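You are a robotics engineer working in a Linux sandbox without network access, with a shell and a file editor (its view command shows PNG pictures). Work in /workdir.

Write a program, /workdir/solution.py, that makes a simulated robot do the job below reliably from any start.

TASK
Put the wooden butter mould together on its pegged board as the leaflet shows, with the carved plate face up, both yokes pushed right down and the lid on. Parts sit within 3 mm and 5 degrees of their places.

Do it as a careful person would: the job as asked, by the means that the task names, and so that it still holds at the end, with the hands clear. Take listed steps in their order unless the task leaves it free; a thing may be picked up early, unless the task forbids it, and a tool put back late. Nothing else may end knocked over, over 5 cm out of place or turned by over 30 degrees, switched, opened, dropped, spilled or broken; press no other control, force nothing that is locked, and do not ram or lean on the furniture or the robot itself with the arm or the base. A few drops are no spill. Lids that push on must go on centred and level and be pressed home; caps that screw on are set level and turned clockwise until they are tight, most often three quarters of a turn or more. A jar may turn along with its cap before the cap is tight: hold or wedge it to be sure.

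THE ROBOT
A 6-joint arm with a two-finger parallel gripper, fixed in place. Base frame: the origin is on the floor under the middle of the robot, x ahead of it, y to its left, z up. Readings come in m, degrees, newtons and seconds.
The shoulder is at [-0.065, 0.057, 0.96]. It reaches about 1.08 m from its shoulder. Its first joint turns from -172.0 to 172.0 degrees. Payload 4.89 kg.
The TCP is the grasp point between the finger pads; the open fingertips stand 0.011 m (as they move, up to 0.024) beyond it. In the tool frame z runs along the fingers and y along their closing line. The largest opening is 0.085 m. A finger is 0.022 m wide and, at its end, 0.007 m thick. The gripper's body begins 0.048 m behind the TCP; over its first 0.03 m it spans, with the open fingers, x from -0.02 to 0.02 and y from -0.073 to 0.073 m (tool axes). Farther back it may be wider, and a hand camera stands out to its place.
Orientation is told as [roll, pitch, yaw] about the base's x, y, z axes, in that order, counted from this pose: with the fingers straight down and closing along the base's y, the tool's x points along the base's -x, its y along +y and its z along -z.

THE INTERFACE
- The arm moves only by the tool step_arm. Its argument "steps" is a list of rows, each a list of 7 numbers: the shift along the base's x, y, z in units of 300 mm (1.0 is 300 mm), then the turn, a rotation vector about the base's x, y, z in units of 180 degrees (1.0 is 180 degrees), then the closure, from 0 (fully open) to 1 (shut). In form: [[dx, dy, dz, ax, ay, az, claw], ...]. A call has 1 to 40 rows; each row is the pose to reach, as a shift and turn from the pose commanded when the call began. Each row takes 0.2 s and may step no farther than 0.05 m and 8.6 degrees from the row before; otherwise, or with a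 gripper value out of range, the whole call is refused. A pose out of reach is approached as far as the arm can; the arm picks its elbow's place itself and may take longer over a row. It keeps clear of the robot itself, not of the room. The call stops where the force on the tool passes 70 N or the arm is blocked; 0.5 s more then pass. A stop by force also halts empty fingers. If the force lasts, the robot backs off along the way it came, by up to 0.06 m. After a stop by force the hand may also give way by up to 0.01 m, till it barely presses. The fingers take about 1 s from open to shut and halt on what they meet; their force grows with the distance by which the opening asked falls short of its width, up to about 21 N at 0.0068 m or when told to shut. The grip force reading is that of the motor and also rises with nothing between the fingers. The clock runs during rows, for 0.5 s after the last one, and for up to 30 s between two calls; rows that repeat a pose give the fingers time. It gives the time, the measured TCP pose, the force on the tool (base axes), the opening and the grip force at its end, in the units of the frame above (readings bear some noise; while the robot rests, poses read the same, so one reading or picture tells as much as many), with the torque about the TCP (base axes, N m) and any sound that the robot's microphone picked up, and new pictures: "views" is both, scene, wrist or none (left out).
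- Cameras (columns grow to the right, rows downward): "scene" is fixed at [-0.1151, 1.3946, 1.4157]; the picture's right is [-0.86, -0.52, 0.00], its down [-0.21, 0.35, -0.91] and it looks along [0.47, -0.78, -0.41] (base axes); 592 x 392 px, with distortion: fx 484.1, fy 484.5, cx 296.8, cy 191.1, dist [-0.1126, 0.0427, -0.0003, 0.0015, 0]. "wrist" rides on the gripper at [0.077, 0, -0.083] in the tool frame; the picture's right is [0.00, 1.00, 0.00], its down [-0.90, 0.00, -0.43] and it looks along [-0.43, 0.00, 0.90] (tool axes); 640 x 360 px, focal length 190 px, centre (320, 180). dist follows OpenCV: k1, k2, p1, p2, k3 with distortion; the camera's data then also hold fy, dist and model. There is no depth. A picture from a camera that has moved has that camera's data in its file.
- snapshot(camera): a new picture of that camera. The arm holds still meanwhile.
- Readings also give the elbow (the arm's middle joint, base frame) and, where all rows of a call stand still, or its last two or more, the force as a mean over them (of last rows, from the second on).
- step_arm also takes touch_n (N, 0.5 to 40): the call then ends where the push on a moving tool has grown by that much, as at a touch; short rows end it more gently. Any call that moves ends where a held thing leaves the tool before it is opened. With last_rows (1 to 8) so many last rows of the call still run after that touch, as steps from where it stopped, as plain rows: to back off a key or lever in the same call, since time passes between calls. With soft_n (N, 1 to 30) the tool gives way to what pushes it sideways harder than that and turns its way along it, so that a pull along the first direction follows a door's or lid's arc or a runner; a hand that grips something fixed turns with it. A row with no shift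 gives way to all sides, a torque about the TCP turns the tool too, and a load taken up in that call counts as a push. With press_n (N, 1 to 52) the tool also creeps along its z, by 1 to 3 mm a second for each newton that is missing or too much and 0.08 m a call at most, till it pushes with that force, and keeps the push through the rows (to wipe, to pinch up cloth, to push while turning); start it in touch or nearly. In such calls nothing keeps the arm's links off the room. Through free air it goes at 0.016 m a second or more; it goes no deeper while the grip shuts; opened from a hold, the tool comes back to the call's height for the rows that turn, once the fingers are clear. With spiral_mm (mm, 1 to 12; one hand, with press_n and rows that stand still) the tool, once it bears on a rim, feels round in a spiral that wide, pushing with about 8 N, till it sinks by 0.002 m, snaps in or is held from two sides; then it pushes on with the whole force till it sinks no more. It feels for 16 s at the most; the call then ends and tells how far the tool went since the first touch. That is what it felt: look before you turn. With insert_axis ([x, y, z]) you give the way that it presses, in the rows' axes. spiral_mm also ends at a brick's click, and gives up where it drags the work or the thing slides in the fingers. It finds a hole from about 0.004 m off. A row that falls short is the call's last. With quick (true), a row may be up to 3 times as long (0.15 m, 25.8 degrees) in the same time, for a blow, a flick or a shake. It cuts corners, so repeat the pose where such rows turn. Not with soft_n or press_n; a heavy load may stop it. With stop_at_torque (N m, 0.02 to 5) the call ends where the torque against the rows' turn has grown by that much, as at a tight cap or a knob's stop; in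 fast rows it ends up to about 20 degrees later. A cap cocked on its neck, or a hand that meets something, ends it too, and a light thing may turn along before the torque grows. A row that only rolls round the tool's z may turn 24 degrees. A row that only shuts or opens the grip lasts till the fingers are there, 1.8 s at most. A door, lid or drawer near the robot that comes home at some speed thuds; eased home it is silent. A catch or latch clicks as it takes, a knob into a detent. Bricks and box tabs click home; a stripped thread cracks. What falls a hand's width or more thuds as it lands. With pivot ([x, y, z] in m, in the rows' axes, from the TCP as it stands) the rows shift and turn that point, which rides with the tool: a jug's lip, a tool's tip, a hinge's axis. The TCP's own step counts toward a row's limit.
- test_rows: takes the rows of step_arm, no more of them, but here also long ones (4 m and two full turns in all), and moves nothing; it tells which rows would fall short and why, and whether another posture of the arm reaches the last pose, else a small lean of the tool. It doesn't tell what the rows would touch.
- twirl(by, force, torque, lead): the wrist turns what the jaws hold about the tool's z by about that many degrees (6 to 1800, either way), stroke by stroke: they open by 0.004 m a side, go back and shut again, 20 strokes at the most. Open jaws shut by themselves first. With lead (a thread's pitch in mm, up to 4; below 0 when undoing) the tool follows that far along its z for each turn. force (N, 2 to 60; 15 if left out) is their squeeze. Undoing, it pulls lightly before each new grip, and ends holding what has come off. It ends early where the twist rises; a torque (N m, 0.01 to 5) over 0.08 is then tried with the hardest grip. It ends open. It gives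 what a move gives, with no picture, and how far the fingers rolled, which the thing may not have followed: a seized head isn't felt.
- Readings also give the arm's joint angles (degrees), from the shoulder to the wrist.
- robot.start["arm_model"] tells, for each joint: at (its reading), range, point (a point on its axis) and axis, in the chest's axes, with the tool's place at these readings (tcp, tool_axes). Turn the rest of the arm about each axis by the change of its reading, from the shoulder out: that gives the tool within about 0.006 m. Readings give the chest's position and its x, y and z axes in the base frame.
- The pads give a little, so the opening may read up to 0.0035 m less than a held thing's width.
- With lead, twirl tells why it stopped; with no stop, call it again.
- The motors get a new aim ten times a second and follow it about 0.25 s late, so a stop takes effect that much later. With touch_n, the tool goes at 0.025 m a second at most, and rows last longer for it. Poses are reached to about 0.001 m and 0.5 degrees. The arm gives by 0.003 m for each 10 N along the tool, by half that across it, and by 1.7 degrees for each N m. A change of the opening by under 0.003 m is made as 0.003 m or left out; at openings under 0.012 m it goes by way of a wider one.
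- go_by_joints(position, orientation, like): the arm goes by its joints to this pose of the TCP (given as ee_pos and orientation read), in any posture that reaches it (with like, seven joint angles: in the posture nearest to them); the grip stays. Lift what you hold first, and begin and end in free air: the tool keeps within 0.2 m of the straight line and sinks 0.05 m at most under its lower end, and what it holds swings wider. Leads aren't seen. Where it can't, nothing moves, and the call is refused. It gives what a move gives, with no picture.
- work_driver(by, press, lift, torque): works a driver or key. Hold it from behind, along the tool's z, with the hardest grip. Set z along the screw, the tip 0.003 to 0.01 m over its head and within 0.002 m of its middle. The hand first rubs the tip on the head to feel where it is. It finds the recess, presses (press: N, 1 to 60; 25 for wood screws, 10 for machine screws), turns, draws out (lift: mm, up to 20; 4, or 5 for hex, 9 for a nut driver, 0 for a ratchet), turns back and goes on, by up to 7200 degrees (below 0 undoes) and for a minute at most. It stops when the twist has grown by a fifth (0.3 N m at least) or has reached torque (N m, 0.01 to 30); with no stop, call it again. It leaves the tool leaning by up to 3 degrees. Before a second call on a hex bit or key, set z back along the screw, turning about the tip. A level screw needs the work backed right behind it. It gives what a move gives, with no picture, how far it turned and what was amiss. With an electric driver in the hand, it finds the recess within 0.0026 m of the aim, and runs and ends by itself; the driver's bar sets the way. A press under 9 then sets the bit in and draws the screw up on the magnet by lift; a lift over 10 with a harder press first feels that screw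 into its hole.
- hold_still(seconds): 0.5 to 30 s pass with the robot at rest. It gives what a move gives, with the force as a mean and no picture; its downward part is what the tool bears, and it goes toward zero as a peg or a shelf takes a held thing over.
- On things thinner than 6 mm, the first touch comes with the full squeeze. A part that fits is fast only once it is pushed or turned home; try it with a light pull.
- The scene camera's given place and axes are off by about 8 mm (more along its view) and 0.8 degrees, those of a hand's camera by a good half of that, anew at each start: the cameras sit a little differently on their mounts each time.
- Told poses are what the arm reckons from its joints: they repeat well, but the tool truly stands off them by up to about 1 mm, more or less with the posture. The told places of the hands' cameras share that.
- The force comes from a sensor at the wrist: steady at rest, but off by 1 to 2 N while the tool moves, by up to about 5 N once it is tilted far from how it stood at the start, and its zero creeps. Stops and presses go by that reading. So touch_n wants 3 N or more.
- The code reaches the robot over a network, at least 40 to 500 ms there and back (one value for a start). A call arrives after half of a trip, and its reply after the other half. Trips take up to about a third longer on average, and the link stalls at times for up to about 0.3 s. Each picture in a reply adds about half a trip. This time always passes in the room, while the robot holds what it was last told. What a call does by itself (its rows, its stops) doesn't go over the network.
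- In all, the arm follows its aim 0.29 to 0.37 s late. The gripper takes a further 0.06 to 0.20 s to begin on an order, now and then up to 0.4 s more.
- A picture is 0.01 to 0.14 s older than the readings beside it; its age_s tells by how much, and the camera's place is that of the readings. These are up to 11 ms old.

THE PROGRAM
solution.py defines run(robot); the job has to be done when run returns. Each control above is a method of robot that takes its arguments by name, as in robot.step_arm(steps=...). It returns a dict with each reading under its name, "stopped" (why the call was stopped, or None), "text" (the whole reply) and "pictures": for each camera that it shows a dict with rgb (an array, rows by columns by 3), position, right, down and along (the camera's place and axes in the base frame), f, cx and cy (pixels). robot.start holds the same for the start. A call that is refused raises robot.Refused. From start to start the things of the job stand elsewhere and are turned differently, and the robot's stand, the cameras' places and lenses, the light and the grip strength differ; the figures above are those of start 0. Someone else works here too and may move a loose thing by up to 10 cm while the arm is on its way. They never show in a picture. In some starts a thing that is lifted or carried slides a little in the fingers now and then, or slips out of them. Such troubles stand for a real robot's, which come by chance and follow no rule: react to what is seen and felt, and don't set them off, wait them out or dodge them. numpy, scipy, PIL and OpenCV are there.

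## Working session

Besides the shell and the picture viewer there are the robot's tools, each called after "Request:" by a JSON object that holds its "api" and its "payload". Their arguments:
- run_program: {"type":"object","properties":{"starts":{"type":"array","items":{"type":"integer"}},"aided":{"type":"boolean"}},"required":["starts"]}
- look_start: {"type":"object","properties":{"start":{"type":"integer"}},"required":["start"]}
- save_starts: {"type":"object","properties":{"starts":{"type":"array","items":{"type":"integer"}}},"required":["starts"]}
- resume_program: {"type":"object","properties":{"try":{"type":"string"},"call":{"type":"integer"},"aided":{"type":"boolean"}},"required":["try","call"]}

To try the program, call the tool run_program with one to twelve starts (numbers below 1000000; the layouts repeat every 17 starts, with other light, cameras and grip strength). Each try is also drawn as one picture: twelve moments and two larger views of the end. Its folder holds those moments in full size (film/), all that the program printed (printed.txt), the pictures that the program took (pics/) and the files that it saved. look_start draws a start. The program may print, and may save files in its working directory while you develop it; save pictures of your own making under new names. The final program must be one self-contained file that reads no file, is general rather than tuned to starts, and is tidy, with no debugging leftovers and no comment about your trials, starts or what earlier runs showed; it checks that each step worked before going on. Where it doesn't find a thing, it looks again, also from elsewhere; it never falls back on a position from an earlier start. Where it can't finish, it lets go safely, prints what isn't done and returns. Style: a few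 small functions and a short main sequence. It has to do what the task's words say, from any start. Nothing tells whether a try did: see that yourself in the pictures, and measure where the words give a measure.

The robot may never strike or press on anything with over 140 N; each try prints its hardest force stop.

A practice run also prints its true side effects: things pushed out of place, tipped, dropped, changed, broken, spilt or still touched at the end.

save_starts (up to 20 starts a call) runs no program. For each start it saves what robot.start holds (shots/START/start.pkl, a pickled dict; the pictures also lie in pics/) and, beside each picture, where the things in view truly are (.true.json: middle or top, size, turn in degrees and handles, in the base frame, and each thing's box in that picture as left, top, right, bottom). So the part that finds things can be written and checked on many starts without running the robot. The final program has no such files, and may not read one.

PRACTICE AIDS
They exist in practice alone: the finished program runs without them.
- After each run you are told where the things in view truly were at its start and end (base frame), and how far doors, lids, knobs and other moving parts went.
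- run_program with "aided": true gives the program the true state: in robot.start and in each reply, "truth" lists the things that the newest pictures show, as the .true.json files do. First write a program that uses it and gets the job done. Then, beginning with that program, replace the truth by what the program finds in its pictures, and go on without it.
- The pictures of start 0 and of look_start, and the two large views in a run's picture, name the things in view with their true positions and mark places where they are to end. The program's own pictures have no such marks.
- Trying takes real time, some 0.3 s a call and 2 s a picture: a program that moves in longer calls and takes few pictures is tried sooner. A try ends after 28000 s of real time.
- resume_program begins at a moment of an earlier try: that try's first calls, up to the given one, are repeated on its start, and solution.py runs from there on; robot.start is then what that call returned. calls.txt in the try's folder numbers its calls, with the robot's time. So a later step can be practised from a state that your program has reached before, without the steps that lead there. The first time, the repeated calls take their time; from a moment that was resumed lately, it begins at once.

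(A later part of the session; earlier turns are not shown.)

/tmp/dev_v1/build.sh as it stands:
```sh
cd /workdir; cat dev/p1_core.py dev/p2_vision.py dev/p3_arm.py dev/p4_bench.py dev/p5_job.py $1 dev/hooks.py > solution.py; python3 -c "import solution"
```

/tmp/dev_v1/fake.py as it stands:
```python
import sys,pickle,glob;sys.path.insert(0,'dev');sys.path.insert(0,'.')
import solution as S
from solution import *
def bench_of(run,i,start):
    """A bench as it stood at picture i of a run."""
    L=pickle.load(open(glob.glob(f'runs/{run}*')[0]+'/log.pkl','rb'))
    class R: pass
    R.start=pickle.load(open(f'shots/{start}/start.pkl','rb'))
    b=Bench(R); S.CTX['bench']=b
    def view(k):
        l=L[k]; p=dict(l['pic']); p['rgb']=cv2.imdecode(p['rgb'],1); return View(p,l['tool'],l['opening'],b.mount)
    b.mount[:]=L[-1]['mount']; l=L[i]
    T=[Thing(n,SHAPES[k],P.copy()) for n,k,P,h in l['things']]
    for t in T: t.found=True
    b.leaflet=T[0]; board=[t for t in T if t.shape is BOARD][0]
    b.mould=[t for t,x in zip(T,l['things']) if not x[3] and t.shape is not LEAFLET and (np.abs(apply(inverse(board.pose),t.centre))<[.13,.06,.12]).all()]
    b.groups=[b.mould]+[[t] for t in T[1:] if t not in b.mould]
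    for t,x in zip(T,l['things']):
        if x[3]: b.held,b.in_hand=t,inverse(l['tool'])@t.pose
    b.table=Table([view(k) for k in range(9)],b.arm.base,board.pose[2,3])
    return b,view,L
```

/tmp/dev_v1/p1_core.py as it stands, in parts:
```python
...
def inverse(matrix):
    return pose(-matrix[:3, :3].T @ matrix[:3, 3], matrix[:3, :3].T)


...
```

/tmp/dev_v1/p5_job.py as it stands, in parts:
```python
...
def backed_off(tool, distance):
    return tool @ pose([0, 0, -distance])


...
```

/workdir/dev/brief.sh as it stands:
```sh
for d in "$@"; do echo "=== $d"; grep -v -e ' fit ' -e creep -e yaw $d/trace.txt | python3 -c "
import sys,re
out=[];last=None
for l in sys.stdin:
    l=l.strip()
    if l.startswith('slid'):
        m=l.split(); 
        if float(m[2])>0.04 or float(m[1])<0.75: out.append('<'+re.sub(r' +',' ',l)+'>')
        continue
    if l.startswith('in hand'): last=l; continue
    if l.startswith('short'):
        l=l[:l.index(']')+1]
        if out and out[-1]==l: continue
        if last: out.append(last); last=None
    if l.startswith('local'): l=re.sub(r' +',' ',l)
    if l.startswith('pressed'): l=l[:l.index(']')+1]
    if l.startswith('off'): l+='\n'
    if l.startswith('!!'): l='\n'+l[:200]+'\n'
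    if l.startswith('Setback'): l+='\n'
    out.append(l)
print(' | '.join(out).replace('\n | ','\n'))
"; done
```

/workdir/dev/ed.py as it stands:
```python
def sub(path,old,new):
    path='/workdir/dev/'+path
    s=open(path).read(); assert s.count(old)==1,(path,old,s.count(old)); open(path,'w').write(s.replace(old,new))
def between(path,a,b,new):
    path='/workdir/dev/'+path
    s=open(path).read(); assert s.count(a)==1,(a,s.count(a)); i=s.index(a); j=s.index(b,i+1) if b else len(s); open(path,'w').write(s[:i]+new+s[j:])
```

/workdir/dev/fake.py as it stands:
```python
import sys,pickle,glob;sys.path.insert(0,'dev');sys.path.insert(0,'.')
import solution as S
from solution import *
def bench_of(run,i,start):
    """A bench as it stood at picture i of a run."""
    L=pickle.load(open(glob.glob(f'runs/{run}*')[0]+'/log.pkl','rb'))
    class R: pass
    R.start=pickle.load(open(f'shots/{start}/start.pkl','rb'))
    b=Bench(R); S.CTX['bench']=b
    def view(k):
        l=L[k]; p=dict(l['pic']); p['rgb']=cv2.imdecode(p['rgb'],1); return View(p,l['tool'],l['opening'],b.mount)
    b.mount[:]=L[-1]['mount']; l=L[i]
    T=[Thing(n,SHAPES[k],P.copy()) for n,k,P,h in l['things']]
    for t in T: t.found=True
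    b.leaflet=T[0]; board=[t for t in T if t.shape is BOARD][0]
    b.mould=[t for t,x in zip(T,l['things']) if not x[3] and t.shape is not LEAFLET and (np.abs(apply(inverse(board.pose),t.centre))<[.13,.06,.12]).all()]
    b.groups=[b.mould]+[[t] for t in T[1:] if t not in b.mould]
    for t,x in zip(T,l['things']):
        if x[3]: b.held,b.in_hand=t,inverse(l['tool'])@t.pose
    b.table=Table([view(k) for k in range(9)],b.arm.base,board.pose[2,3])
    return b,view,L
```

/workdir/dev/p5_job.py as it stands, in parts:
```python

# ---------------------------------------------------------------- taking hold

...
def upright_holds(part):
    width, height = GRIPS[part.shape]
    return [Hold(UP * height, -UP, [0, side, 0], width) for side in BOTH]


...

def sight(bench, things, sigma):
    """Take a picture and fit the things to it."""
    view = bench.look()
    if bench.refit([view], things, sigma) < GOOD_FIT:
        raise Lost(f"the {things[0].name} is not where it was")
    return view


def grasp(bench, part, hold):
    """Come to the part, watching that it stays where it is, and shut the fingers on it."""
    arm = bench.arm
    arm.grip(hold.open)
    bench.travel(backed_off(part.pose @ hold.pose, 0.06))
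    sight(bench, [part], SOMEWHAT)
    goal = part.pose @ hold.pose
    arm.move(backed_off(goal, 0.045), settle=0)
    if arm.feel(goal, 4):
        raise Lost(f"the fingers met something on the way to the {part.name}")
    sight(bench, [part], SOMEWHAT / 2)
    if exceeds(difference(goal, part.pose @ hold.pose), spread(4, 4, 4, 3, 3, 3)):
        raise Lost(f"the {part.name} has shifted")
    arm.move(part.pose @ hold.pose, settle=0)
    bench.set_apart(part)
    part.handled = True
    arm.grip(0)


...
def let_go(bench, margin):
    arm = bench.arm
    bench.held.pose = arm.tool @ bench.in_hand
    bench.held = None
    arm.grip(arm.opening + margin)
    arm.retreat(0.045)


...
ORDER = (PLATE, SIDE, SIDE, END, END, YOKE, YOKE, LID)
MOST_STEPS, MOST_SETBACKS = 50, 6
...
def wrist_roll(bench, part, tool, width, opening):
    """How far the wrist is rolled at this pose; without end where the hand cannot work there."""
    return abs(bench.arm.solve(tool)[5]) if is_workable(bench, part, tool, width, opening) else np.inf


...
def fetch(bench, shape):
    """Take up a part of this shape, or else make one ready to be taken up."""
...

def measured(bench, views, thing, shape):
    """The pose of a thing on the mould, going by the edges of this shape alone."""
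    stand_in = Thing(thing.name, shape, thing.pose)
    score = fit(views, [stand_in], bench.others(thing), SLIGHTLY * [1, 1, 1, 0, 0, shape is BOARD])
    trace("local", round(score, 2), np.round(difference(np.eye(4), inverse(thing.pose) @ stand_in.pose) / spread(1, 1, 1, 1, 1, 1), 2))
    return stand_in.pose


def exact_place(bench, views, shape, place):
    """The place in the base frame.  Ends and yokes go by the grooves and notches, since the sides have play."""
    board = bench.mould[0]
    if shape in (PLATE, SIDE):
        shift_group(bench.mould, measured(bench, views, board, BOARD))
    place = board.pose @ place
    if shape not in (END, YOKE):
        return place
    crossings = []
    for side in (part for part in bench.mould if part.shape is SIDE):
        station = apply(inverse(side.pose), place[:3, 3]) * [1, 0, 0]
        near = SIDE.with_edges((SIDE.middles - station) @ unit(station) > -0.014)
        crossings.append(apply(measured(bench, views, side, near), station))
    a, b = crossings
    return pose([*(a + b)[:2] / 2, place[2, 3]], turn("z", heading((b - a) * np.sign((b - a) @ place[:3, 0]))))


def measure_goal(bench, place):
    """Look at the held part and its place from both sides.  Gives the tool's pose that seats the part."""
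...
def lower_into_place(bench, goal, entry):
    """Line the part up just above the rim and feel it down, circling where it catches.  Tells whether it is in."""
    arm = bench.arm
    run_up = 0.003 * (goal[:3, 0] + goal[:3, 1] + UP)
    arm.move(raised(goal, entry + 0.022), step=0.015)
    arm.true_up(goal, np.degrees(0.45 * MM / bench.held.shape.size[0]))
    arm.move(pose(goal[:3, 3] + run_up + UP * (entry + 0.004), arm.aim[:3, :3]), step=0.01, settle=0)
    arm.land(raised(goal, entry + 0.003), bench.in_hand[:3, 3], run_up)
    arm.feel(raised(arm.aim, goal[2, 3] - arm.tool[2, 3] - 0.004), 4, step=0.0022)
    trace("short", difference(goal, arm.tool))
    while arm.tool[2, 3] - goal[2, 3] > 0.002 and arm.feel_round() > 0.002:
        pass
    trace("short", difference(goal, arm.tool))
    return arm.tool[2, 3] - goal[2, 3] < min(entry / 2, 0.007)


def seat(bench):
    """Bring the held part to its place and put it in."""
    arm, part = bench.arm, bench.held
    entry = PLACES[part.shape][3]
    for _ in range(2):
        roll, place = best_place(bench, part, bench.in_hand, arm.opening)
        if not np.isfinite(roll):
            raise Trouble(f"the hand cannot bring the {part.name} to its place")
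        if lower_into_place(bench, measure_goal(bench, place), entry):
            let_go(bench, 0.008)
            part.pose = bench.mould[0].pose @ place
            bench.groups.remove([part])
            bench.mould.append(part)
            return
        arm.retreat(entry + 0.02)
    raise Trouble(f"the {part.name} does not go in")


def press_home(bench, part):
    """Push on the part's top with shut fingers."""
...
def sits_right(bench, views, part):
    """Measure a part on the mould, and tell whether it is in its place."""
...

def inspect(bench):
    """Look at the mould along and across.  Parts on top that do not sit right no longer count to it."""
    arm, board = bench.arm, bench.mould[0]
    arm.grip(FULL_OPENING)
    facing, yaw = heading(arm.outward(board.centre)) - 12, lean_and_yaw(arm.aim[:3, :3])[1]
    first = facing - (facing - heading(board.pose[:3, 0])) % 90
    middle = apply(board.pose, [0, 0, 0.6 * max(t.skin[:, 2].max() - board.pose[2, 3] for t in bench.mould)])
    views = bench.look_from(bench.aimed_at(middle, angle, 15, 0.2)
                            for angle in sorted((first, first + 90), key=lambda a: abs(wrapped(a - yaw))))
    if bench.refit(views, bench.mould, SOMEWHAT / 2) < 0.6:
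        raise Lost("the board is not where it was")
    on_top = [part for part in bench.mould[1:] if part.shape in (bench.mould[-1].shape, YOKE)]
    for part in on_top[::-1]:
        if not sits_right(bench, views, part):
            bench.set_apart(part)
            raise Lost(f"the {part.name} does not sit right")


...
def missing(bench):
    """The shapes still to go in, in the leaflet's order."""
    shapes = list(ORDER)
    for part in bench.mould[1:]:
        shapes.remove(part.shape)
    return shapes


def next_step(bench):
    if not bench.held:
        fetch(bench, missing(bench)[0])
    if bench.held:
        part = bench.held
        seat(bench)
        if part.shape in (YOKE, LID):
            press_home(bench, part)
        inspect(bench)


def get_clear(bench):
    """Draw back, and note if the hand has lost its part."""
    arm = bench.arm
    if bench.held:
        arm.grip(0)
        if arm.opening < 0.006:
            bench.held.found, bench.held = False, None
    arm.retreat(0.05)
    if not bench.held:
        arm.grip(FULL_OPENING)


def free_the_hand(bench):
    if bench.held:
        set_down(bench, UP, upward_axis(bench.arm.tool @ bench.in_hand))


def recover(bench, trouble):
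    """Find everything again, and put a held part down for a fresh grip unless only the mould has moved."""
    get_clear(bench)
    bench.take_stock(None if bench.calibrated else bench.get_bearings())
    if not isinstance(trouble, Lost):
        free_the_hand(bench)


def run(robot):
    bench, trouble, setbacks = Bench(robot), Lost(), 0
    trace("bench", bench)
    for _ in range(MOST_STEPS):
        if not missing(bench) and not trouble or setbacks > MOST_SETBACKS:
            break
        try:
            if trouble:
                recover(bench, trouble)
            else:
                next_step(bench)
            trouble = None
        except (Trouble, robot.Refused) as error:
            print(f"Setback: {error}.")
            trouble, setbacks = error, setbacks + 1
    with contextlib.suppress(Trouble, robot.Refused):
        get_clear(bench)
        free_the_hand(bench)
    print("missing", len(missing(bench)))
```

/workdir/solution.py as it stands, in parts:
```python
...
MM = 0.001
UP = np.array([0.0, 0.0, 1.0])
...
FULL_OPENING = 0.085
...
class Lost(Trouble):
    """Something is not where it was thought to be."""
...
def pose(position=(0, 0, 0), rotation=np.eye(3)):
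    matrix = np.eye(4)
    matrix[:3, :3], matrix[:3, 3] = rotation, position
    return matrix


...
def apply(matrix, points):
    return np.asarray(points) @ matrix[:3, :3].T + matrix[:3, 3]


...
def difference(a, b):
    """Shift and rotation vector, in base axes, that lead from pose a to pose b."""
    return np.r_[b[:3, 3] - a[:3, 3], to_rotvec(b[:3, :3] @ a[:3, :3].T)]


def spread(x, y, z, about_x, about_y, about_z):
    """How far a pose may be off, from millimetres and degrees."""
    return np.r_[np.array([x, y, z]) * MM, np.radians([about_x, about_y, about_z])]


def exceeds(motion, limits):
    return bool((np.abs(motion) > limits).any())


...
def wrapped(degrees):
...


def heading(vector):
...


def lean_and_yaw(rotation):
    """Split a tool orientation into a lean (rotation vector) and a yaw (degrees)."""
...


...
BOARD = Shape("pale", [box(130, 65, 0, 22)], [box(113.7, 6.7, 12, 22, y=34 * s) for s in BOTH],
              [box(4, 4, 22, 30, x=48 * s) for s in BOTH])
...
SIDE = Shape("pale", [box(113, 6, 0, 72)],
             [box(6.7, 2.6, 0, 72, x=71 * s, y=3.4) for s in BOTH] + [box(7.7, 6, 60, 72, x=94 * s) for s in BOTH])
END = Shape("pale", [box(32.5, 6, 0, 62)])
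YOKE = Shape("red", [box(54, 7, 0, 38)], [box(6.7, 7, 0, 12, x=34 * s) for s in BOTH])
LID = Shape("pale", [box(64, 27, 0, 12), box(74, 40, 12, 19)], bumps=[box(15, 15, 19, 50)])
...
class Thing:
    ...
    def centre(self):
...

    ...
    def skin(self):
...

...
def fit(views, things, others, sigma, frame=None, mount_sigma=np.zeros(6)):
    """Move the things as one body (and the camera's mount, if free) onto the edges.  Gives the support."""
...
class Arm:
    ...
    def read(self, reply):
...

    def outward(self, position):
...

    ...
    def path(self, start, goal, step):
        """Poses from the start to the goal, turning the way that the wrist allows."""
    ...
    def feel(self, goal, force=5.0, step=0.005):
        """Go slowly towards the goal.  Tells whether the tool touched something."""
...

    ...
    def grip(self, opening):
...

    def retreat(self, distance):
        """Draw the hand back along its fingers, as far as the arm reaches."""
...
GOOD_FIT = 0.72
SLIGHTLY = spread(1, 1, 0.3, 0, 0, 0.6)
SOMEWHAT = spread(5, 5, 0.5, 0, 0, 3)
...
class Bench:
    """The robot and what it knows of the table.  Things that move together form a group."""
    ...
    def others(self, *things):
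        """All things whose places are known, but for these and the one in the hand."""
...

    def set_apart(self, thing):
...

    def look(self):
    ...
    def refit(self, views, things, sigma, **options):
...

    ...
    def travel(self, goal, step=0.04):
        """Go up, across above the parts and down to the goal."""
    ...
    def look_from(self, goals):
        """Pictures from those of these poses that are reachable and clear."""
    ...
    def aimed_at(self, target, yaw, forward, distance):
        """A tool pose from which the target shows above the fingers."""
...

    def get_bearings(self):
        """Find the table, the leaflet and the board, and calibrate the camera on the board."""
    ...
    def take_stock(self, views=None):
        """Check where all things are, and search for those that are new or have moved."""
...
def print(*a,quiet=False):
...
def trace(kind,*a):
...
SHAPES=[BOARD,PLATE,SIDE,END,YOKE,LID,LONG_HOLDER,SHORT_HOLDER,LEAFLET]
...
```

```bash
cd /workdir; sh dev/brief.sh runs/015_start24 | cut -c1-420; grep -e 'fit plate' -e Setback runs/015_start25/trace.txt | head -12;  grep -e 'fit plate' -e Setback runs/015_start26/trace.txt | head -8; for s in 26 27 28; do grep -e short -e pressed runs/015_start$s/trace.txt | cut -d']' -f1 | uniq | tr -d '\n' | sed 's/  */ /g'; echo; done
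```

```text
=== runs/015_start24
<slid 0.89 0.05 [ 0.1 -0. 0.8 -0. 0.7 -0. ]> | local 0.99 [-0. -0.03 -0.02 0. 0. 0.01] | in hand [1.09, -0.31, 24.49] [-0.0, -0.01, 0.12] | short [-0.4, 0.8, -0.1] | off 0.50 0.31 -0.36 -0.02 -0.20 -0.15 0.96
local 0.96 [ 0.24 0.13 -0.05 0. 0. -0.01] | in hand [1.81, -0.37, 71.76] [-0.0, -0.0, 0.01] | short [-0.4, 0.1, -0.1] | off 0.06 -0.32 -0.16 -0.24 0.11 -0.03 0.94
local 0.94 [ 0.51 -0.07 0.15 0. 0. -0.01] | in hand [2.03, -0.34, 71.97] [0.01, -0.2, -0.01] | short [-0.1, 0.0, 8.7] | short [2.2, -1.5, -1.0] | off -0.12 0.46 0.15 -0.22 0.15 -0.04 0.95
off 0.82 -0.83 0.02 -0.28 0.17 0.01 0.95
local 0.93 [-0.52 0.24 -0.02 0. 0. 0. ] | local 0.9 [-0.94 0.29 -0.01 0. 0. 0. ] | in hand [-0.27, -0.41, 67.0] [-0.0, -0.1, -0.03] | short [0.2, 0.1, 0.5] | off 0.42 -0.42 -0.04 0.21 -0.60 -0.90 0.95
local 0.92 [-0.18 -0.33 -0.01 0. 0. 0. ] | local 0.94 [-0.77 -0.02 -0. 0. 0. 0. ] | in hand [0.52, -0.33, 66.93] [0.0, 0.0, -0.02] | short [0.5, -0.2, -0.0] | off -0.45 -0.56 0.38 0.24 -0.60 -0.10 0.98
off -0.03 -0.56 0.14 0.15 -0.49 -0.77 0.96
local 0.89 [-0.03 -0.06 -0.02 0. 0. -0. ] | local 0.81 [-0.59 -3.15 0.13 0. 0. -0. ] | in hand [0.43, -0.45, 50.78] [0.0, 0.2, -0.04] | short [-0.1, 0.5, 12.1] | short [4.3, -3.3, 4.4] | resync [-0.4  1.1 -2.5 -0.  -0.   0.5] | pressed [-0.0, 0.4, 7.0] | off -0.41 -1.26 3.43 3.12 -0.46 -1.32 0.54
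Setback: the yoke does not sit right.
local 0.96 [-0.34 0.25 -0.02 0. 0. -0. ] | local 0.82 [-0.11 -2.97 0.12 0. 0. -0. ] | in hand [-0.0, -0.51, 50.6] [0.0, 0.2, 0.07] | short [0.4, 0.3, 12.0] | short [-2.9, 1.0, 4.4] | resync [-0.9  0.3 -3.7  0.5  0.1  1. ] | pressed [-0.4, 0.2, 8.2] | off -2.59 -3.01 1.82 1.99 -0.83 0.32 0.43
Setback: the yoke does not sit right.
Setback: the next part is not in sight.
resync [-0.4  0.2 -1.4 -0.2  0.2  0.1] | Setback: the next part is not in sight.
Setback: the next part is not in sight.
Setback: the next part is not in sight.
Setback: the next part is not in sight.
missing 3 | calls 489 pictures 168 robot time 1045.8 cpu 180
  [14] fit platex1 0.85 at [759.0, -396.9, 739.8] yaw 73.60 up [0.0, 0.0, 1.0]
  [15] fit platex1 0.98 at [758.8, -397.2, 739.7] yaw 73.65 up [0.0, 0.0, 1.0]
  [16] fit platex1 0.86 at [757.3, -402.1, 739.5] yaw 73.71 up [0.0, 0.0, 1.0]
Setback: the plate has shifted.
  [22] fit platex1 0.95 at [759.1, -397.1, 739.7] yaw 73.68 up [0.0, 0.0, 1.0]
  [23] fit platex1 0.98 at [758.6, -397.7, 739.5] yaw 73.73 up [0.0, 0.0, 1.0]
  [24] fit platex1 0.86 at [757.1, -402.3, 739.5] yaw 73.69 up [0.0, 0.0, 1.0]
Setback: the plate has shifted.
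  [30] fit platex1 0.94 at [759.1, -397.0, 739.7] yaw 73.66 up [0.0, 0.0, 1.0]
  [31] fit platex1 0.98 at [758.6, -397.2, 739.5] yaw 73.66 up [0.0, 0.0, 1.0]
  [32] fit platex1 0.85 at [757.0, -402.3, 739.3] yaw 73.72 up [0.0, 0.0, 1.0]
Setback: the plate has shifted.
  [14] fit platex1 0.92 at [647.2, -228.3, 739.6] yaw 172.67 up [0.0, 0.0, 1.0]
  [15] fit platex1 0.18 at [640.6, -227.6, 739.5] yaw 174.18 up [0.0, 0.0, 1.0]
Setback: the plate is not where it was.
  [21] fit platex1 0.26 at [642.3, -219.8, 739.5] yaw 171.46 up [0.0, 0.0, 1.0]
  [21] fit platex1 0.95 at [705.0, -205.8, 739.6] yaw 171.31 up [0.0, 0.0, 1.0]
  [22] fit platex1 0.99 at [705.4, -205.9, 739.4] yaw 171.33 up [0.0, 0.0, 1.0]
  [23] fit platex1 0.98 at [705.3, -205.7, 739.3] yaw 171.34 up [0.0, 0.0, 1.0]
  [24] fit platex1 0.94 at [602.5, 339.5, 844.8] yaw 160.02 up [-0.0, -0.0, 1.0]
 short [-0.3, 0.4, -0.4 short [-0.1, -0.1, -0.3 short [0.0, 0.3, -0.1 short [0.2, -0.1, 0.4 short [-0.0, 0.0, 0.1 short [-0.2, -0.1, 0.0 pressed [-0.1, -0.2, -0.3 short [-0.5, -0.7, 0.4 pressed [-0.1, 0.1, 0.1 short [0.2, 0.4, 0.2 pressed [-0.6, -0.3, -0.4
 short [-0.2, -0.4, 6.0 short [-0.8, -0.5, -3.7 short [-0.2, 0.0, 3.2 short [0.4, -0.1, -2.3 short [-0.2, -0.4, -1.8 short [0.4, 0.1, 0.3 short [-0.2, 0.6, -0.4 short [-0.1, 0.2, -0.9 pressed [0.0, 0.1, -0.5 short [-0.0, 0.1, 11.6 short [1.1, 1.7, -0.9 pressed [-0.6, 0.0, 0.8 short [0.1, -0.1, 0.3 pressed [-0.4, 0.9, 1.0
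 short [-0.2, 0.1, -0.3 short [-0.0, 0.7, -0.0 short [-0.1, 0.2, -0.5 short [-0.3, -0.6, -0.2 short [0.3, -0.1, -0.0 short [-0.1, -0.5, 11.3 short [-0.8, 2.0, -0.4 pressed [-0.6, -1.5, -0.5 short [-0.4, -0.3, 11.4 short [-0.1, -1.2, -0.7 pressed [-0.6, -1.1, -0.9 short [-0.1, 0.2, 1.3 pressed [-1.2, 0.6, -0.3
```

```bash
cd /workdir; grep -n -e local -e 'fit board' -e short runs/015_start24/trace.txt | tail -32 | head -16 | cut -c1-120; python3 dev/show.py 015_start25 15,16 3 2 220,70,420,300; cp m0.png m1.png
```

```text
174:  [62] fit boardx6 0.76 at [557.0, -271.2, 738.8] yaw 159.36 up [0.0, 0.0, 1.0]
175:     local 0.89 [-0.03 -0.06 -0.02  0.    0.   -0.  ]
176:     local 0.81 [-0.59 -3.15  0.13  0.    0.   -0.  ]
185:     short [-0.1, 0.5, 12.1] [0.2, 1.1, 0.1] [-0.14, 0.08, 0.01]
186:     short [4.3, -3.3, 4.4] [1.2, -0.5, 8.0] [-0.08, 0.1, 0.12]
189:  [64] fit boardx7 0.68 at [556.9, -261.5, 739.0] yaw 159.30 up [0.0, 0.0, 1.0]
193:  [70] fit boardx6 0.80 at [556.8, -261.5, 739.1] yaw 159.25 up [0.0, 0.0, 1.0]
213:  [75] fit boardx6 0.78 at [556.9, -261.5, 738.9] yaw 159.22 up [0.0, 0.0, 1.0]
214:     local 0.96 [-0.34  0.25 -0.02  0.    0.   -0.  ]
215:     local 0.82 [-0.11 -2.97  0.12  0.    0.   -0.  ]
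221:     short [0.4, 0.3, 12.0] [0.5, 0.6, 0.1] [-0.08, 0.05, 0.0]
222:     short [-2.9, 1.0, 4.4] [1.9, -0.1, 7.1] [-0.07, 0.09, 0.14]
225:  [77] fit boardx7 0.68 at [557.9, -262.9, 739.2] yaw 160.27 up [0.0, 0.0, 1.0]
229:  [83] fit boardx6 0.80 at [557.8, -262.8, 739.1] yaw 160.30 up [0.0, 0.0, 1.0]
236:  [89] fit boardx6 0.76 at [557.5, -262.8, 739.4] yaw 160.26 up [0.0, 0.0, 1.0]
243:  [95] fit boardx6 0.72 at [557.8, -262.9, 739.4] yaw 160.31 up [0.0, 0.0, 1.0]
```

View /workdir/m1.png

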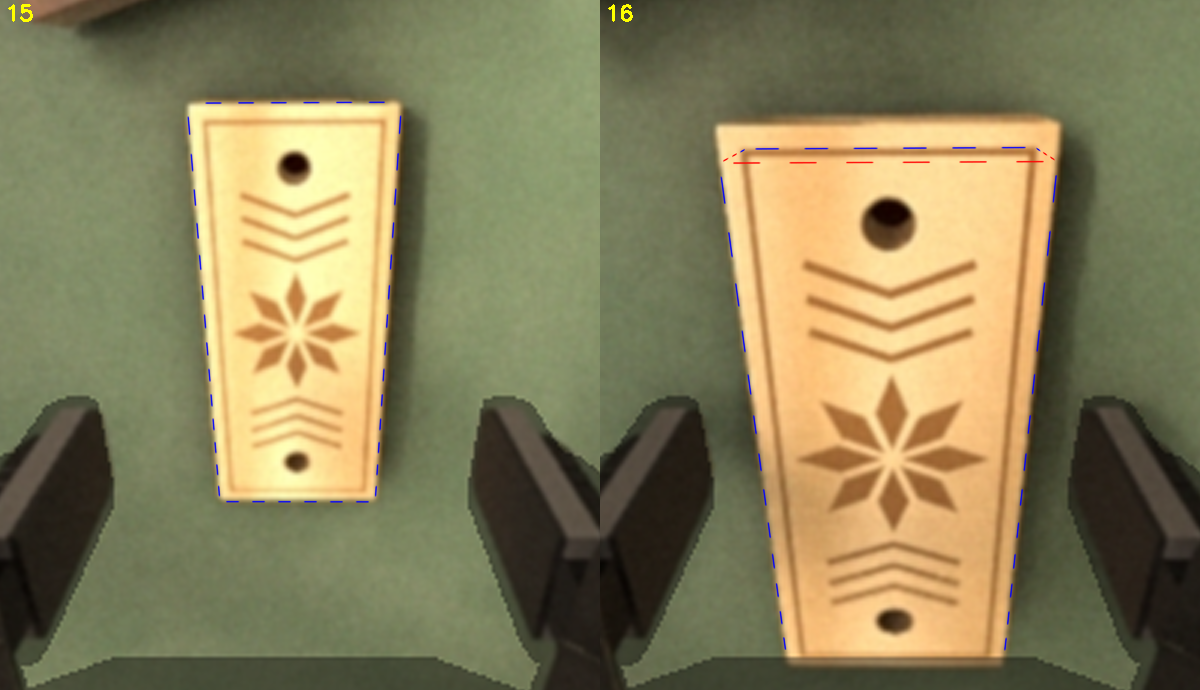

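```bash
cd /workdir; python3 dev/show.py 015_start24 58,59,61,62,63,64 2.2 3 190,40,450,280; cp m0.png m1.png
```

```text
(no output)
```

View /workdir/m1.png

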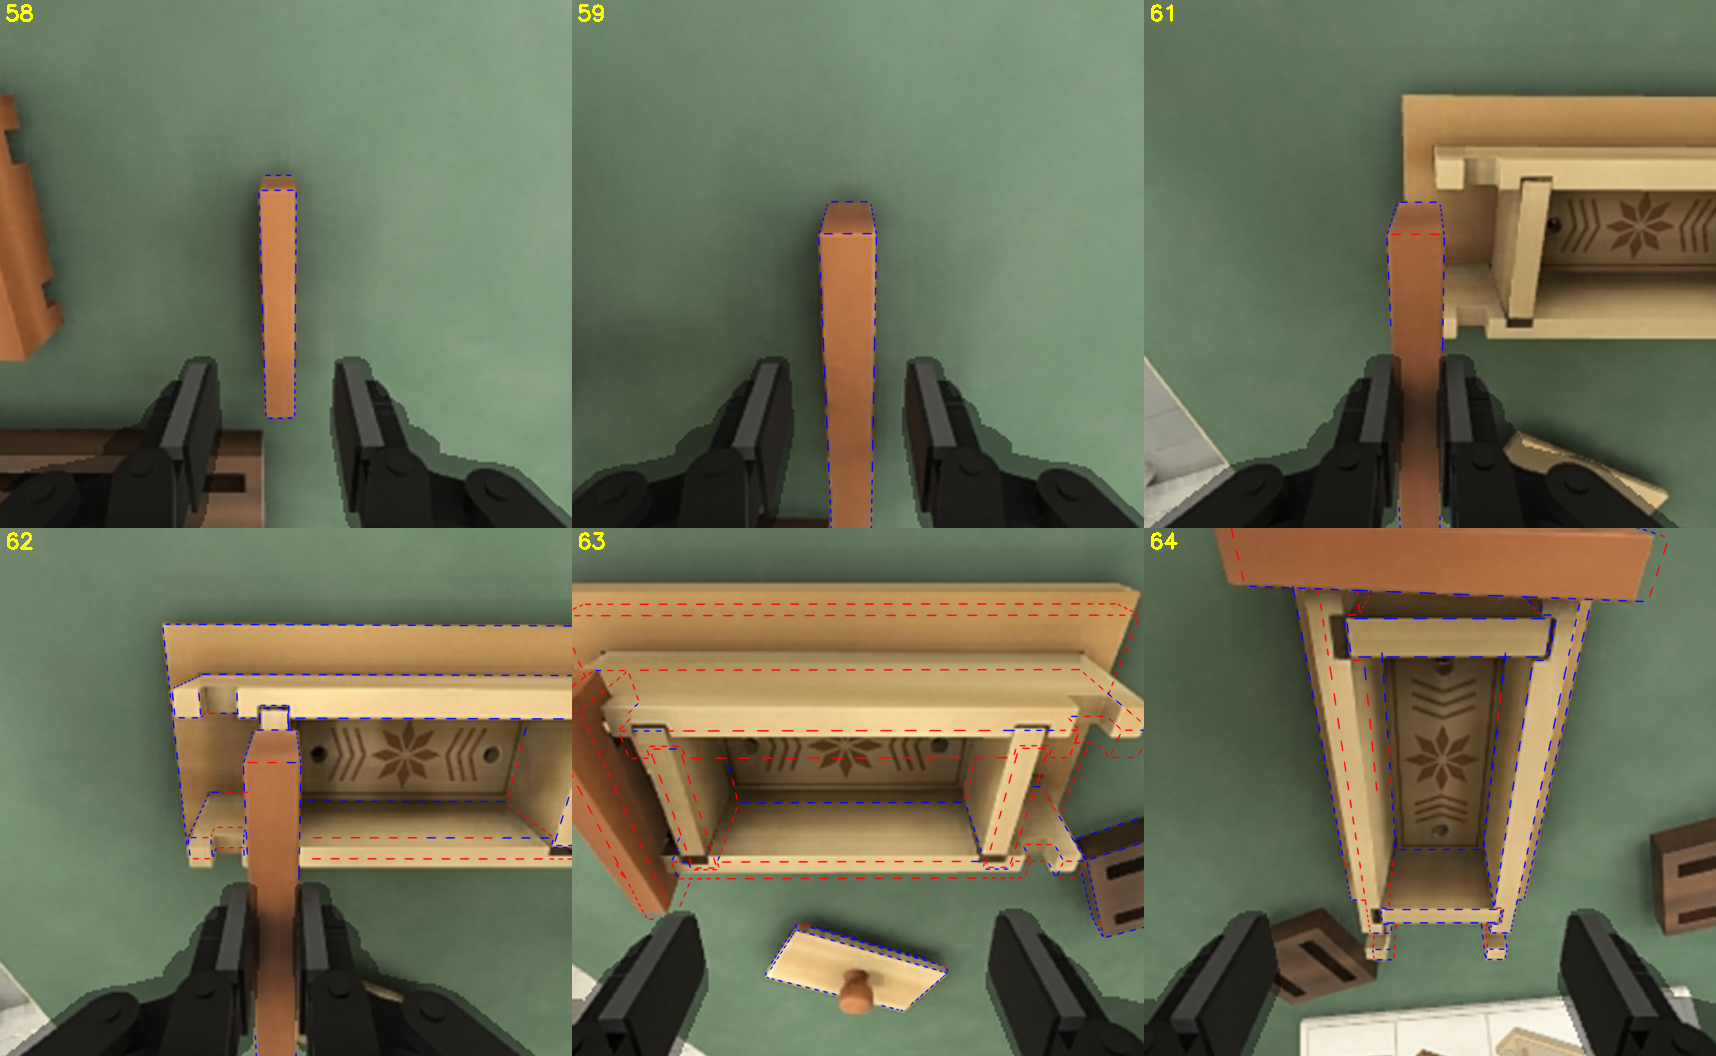

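```bash
cd /workdir; python3 - <<'E'
import sys; sys.path.insert(0,'dev')
from ed import *
sub('p5_job.py','''    sight(bench, [part], SOMEWHAT / 2)
    if exceeds(difference(goal, part.pose @ hold.pose), spread(4, 4, 4, 3, 3, 3)):
        raise Lost(f"the {part.name} has shifted")
''','''    sight(bench, part, SLIGHTLY * 0.7)
''')
sub('p5_job.py','sight(bench, [part], SOMEWHAT)','sight(bench, part, SOMEWHAT)')
between('p5_job.py','def sight','def grasp','''def sight(bench, part, sigma):
    """Take a picture and fit the part to it."""
    if bench.refit([bench.look()], [part], sigma) < GOOD_FIT:
        raise Lost(f"the {part.name} is not where it was")


''')
between('p5_job.py','def measured','def exact_place','''def measured(bench, views, thing, shape, sigma):
    """The pose of a thing on the mould, going by the edges of this shape alone."""
    stand_in = Thing(thing.name, shape, thing.pose)
    score = fit(views, [stand_in], bench.others(thing), sigma, frame=thing.pose)
    trace("local", round(score, 2), np.round(difference(np.eye(4), inverse(thing.pose) @ stand_in.pose) / spread(1, 1, 1, 1, 1, 1), 2))
    return stand_in.pose


''')
sub('p5_job.py','measured(bench, views, board, BOARD)','measured(bench, views, board, BOARD, SLIGHTLY)')
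sub('p5_job.py','measured(bench, views, side, near)','measured(bench, views, side, near, spread(1, 1, 0.3, 0, 0, 0))')
sub('p5_job.py','''    """Line the part up just above the rim and feel it down, circling where it catches.  Tells whether it is in."""''','''    """Line the part up just above the rim and feel it down, circling where it catches.  Gives the height left."""''')
sub('p5_job.py','''    return arm.tool[2, 3] - goal[2, 3] < min(entry / 2, 0.007)''','''    return arm.tool[2, 3] - goal[2, 3]''')
sub('p5_job.py','''        if lower_into_place(bench, measure_goal(bench, place), entry):''','''        if lower_into_place(bench, measure_goal(bench, place), entry) < 0.003:''')
between('p5_job.py','def inspect','# ------','''def view_mould(bench):
    """Look at the mould along and across."""
    arm, board = bench.arm, bench.mould[0]
    arm.grip(FULL_OPENING)
    facing, yaw = heading(arm.outward(board.centre)) - 12, lean_and_yaw(arm.aim[:3, :3])[1]
    first = facing - (facing - heading(board.pose[:3, 0])) % 90
    middle = apply(board.pose, [0, 0, 0.6 * max(t.skin[:, 2].max() - board.pose[2, 3] for t in bench.mould)])
    views = bench.look_from(bench.aimed_at(middle, angle, 15, 0.2)
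                            for angle in sorted((first, first + 90), key=lambda a: abs(wrapped(a - yaw))))
    if bench.refit(views, bench.mould, SOMEWHAT) < 0.6:
        raise Lost("the board is not where it was")
    return views


def leans_out(bench, views, side):
    place = measured(bench, views, side, SIDE, spread(0.4, 0.3, 0.2, 2.5, 0, 0.1))
    return apply(inverse(side.pose) @ place, UP * SIDE.size[2])[1] < -1.8 * MM


def straighten(bench, side):
    """Squeeze a side that is wedged aslant in its slot upright again."""
    arm = bench.arm
    hold = min(upright_holds(side), key=lambda h: wrist_roll(bench, side, side.pose @ h.pose, h.width, h.open))
    arm.grip(hold.open)
    bench.travel(backed_off(side.pose @ hold.pose, 0.045))
    if not arm.feel(backed_off(side.pose @ hold.pose, 0.008), 4):
        arm.grip(0)
        arm.grip(hold.open)
    arm.retreat(0.045)


def inspect(bench):
    """Check the mould.  A part on top that does not sit right no longer counts to it."""
    views = view_mould(bench)
    aslant = [p for p in bench.mould if p.shape is SIDE and missing(bench).count(YOKE) == 2 and leans_out(bench, views, p)]
    for side in aslant:
        straighten(bench, side)
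        views = view_mould(bench)
    for part in [part for part in bench.mould[:0:-1] if part.shape in (bench.mould[-1].shape, YOKE)]:
        if not sits_right(bench, views, part):
            bench.set_apart(part)
            part.found = False
            raise Lost(f"the {part.name} does not sit right")


''')
between('p5_job.py','def next_step','def get_clear','''def next_step(bench):
    """Put the next part in, or else get it ready for that."""
    if not bench.held:
        fetch(bench, missing(bench)[0])
    if bench.held:
        part = bench.held
        seat(bench)
        if part.shape in (YOKE, LID):
            press_home(bench, part)
        inspect(bench)


''')
between('p5_job.py','def recover',None,'''def recover(bench, trouble):
    """Find everything again, and put a held part down for a fresh grip unless only the mould has moved."""
    get_clear(bench)
    bench.take_stock(None if bench.calibrated else bench.get_bearings())
    if not isinstance(trouble, Lost):
        free_the_hand(bench)
    if not bench.held and len(bench.mould) > 1:
        inspect(bench)


def assemble(bench):
    """Work through the parts, starting afresh after each setback.  Tells whether the mould is complete."""
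    trouble, setbacks = Lost("nothing has been found yet"), 0
    for _ in range(MOST_STEPS):
        try:
            if trouble:
                recover(bench, trouble)
            else:
                next_step(bench)
            trouble = None
        except (Trouble, bench.robot.Refused) as error:
            print(f"Setback: {error}.")
            trouble, setbacks = error, setbacks + 1
        if not (trouble or missing(bench)) or setbacks > MOST_SETBACKS:
            break
    return not (trouble or missing(bench))


def run(robot):
    bench = Bench(robot)
    trace("bench", bench)
    done = assemble(bench)
    with contextlib.suppress(Trouble, robot.Refused):
        get_clear(bench)
        free_the_hand(bench)
    print("done", done, "missing", len(missing(bench)))
''')
sub('p5_job.py','''            bench.held.found, bench.held = False, None
''','''            bench.held.pose = arm.tool @ bench.in_hand
            bench.held.found, bench.held = False, None
''')
E
cat > dev/resume.py <<'E'
"""resume.py RUN PIC 'code'  -> solution.py that restores the bench at that picture and runs the code."""
import sys,os,pickle,base64
os.system('sh dev/build.sh')
sys.path.insert(0,'dev')
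from fake import *
run,i=sys.argv[1],int(sys.argv[2]); start=int(run.split('start')[1])%17
b,view,L=bench_of(run,i,start)
st=dict(mount=b.mount,table={k:v for k,v in vars(b.table).items()},leaflet=b.leaflet.pose,in_hand=b.in_hand,
  groups=[[(t.name,SHAPES.index(t.shape),t.pose,t is b.held) for t in g] for g in b.groups])
def plain(x):
    if isinstance(x,np.ndarray): return f'np.array({x.tolist()!r},dtype="{x.dtype}")'
    if isinstance(x,dict): return '{'+','.join(f'{k!r}:{plain(v)}' for k,v in x.items())+'}'
    if isinstance(x,(list,tuple)): return '['+','.join(map(plain,x))+']'
    return repr(x.item() if isinstance(x,np.generic) else x)
code=sys.argv[3]
if os.path.exists(code): code=open(code).read()
open('solution.py','a').write(f'''
STATE={plain(st)}
def restore(robot):
    bench=Bench(robot); trace("bench",bench)
    bench.mount[:]=STATE['mount']; vars(bench.table).update(STATE['table']); bench.leaflet.pose=STATE['leaflet']; bench.leaflet.found=bench.calibrated=True
    bench.groups=[]
    for g in STATE['groups']:
        bench.groups.append([])
        for n,k,P,h in g:
            t=Thing(n,SHAPES[k],P); t.found=True; bench.groups[-1].append(t)
            if h: bench.held,bench.in_hand,bench.held_fit,t.handled=t,STATE['in_hand'],0.9,True
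    bench.mould=bench.groups[0]
    bench.arm.claw=1.0 if bench.held else max(0.0,1-bench.arm.opening/FULL_OPENING)
    return bench
def _run(robot):
    global ORDER
    bench=restore(robot); arm=bench.arm
'''+''.join('    '+l+'\n' for l in code.split('\n')))
print('call',L[i]['pic']['call'],'held',b.held and b.held.name,[[t.name for t in g] for g in b.groups])
E
python3 - <<'E'
import sys; sys.path.insert(0,'/workdir/dev')
from ed import *
sub('fake.py','''    b.groups=[b.mould]+[[t] for t in T[1:] if t not in b.mould]
''','''    b.groups=[b.mould]; rest=[t for t in T[1:] if t not in b.mould]; held=[t for t,x in zip(T,l['things']) if x[3]]
    for h in [t for t in rest if t.name=='holder']:
        g=[t for t in rest if t.shape in(SIDE,END) and t not in held and np.linalg.norm(t.centre[:2]-h.centre[:2])<0.04]+[h]
        b.groups.append(g); rest=[t for t in rest if t not in g]
    b.groups+=[[t] for t in rest]
''')
E
python3 dev/resume.py 015_start24 57 'inspect(bench)
while missing(bench): next_step(bench)'
```

```text
call 210 held None [['board', 'plate', 'long side', 'long side', 'end', 'end'], ['holder'], ['holder'], ['lid'], ['yoke'], ['yoke']]
```

```bash
cd /workdir && ls dev runs && wc -l dev/p*.py solution.py
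```

```text
dev:
base.py
brief.sh
build.sh
cal5.pkl
collect.py
ed.py
exp1.py
fake.py
hooks.py
m1.py
m2.py
meas.py
mont.py
mos.py
p1_core.py
p2_vision.py
p3_arm.py
p4_bench.py
p5_job.py
resume.py
show.py
t1.py
t2.py
t3.py
t4.py
wig.py

runs:
002_start1
003_start12
004_start5
005_start5
006_start0
006_start1
006_start2
006_start3
006_start4
006_start5
006_start6
006_start7
006_start8
007_start5
008_start5
009_start0
010_start0
011_start0
012_start18
012_start19
012_start20
012_start21
013_start18
014_start18
014_start19
014_start22
014_start23
015_start24
015_start25
015_start26
015_start27
015_start28
   109 dev/p1_core.py
   436 dev/p2_vision.py
   150 dev/p3_arm.py
   209 dev/p4_bench.py
   457 dev/p5_job.py
  1430 solution.py
  2791 total
```

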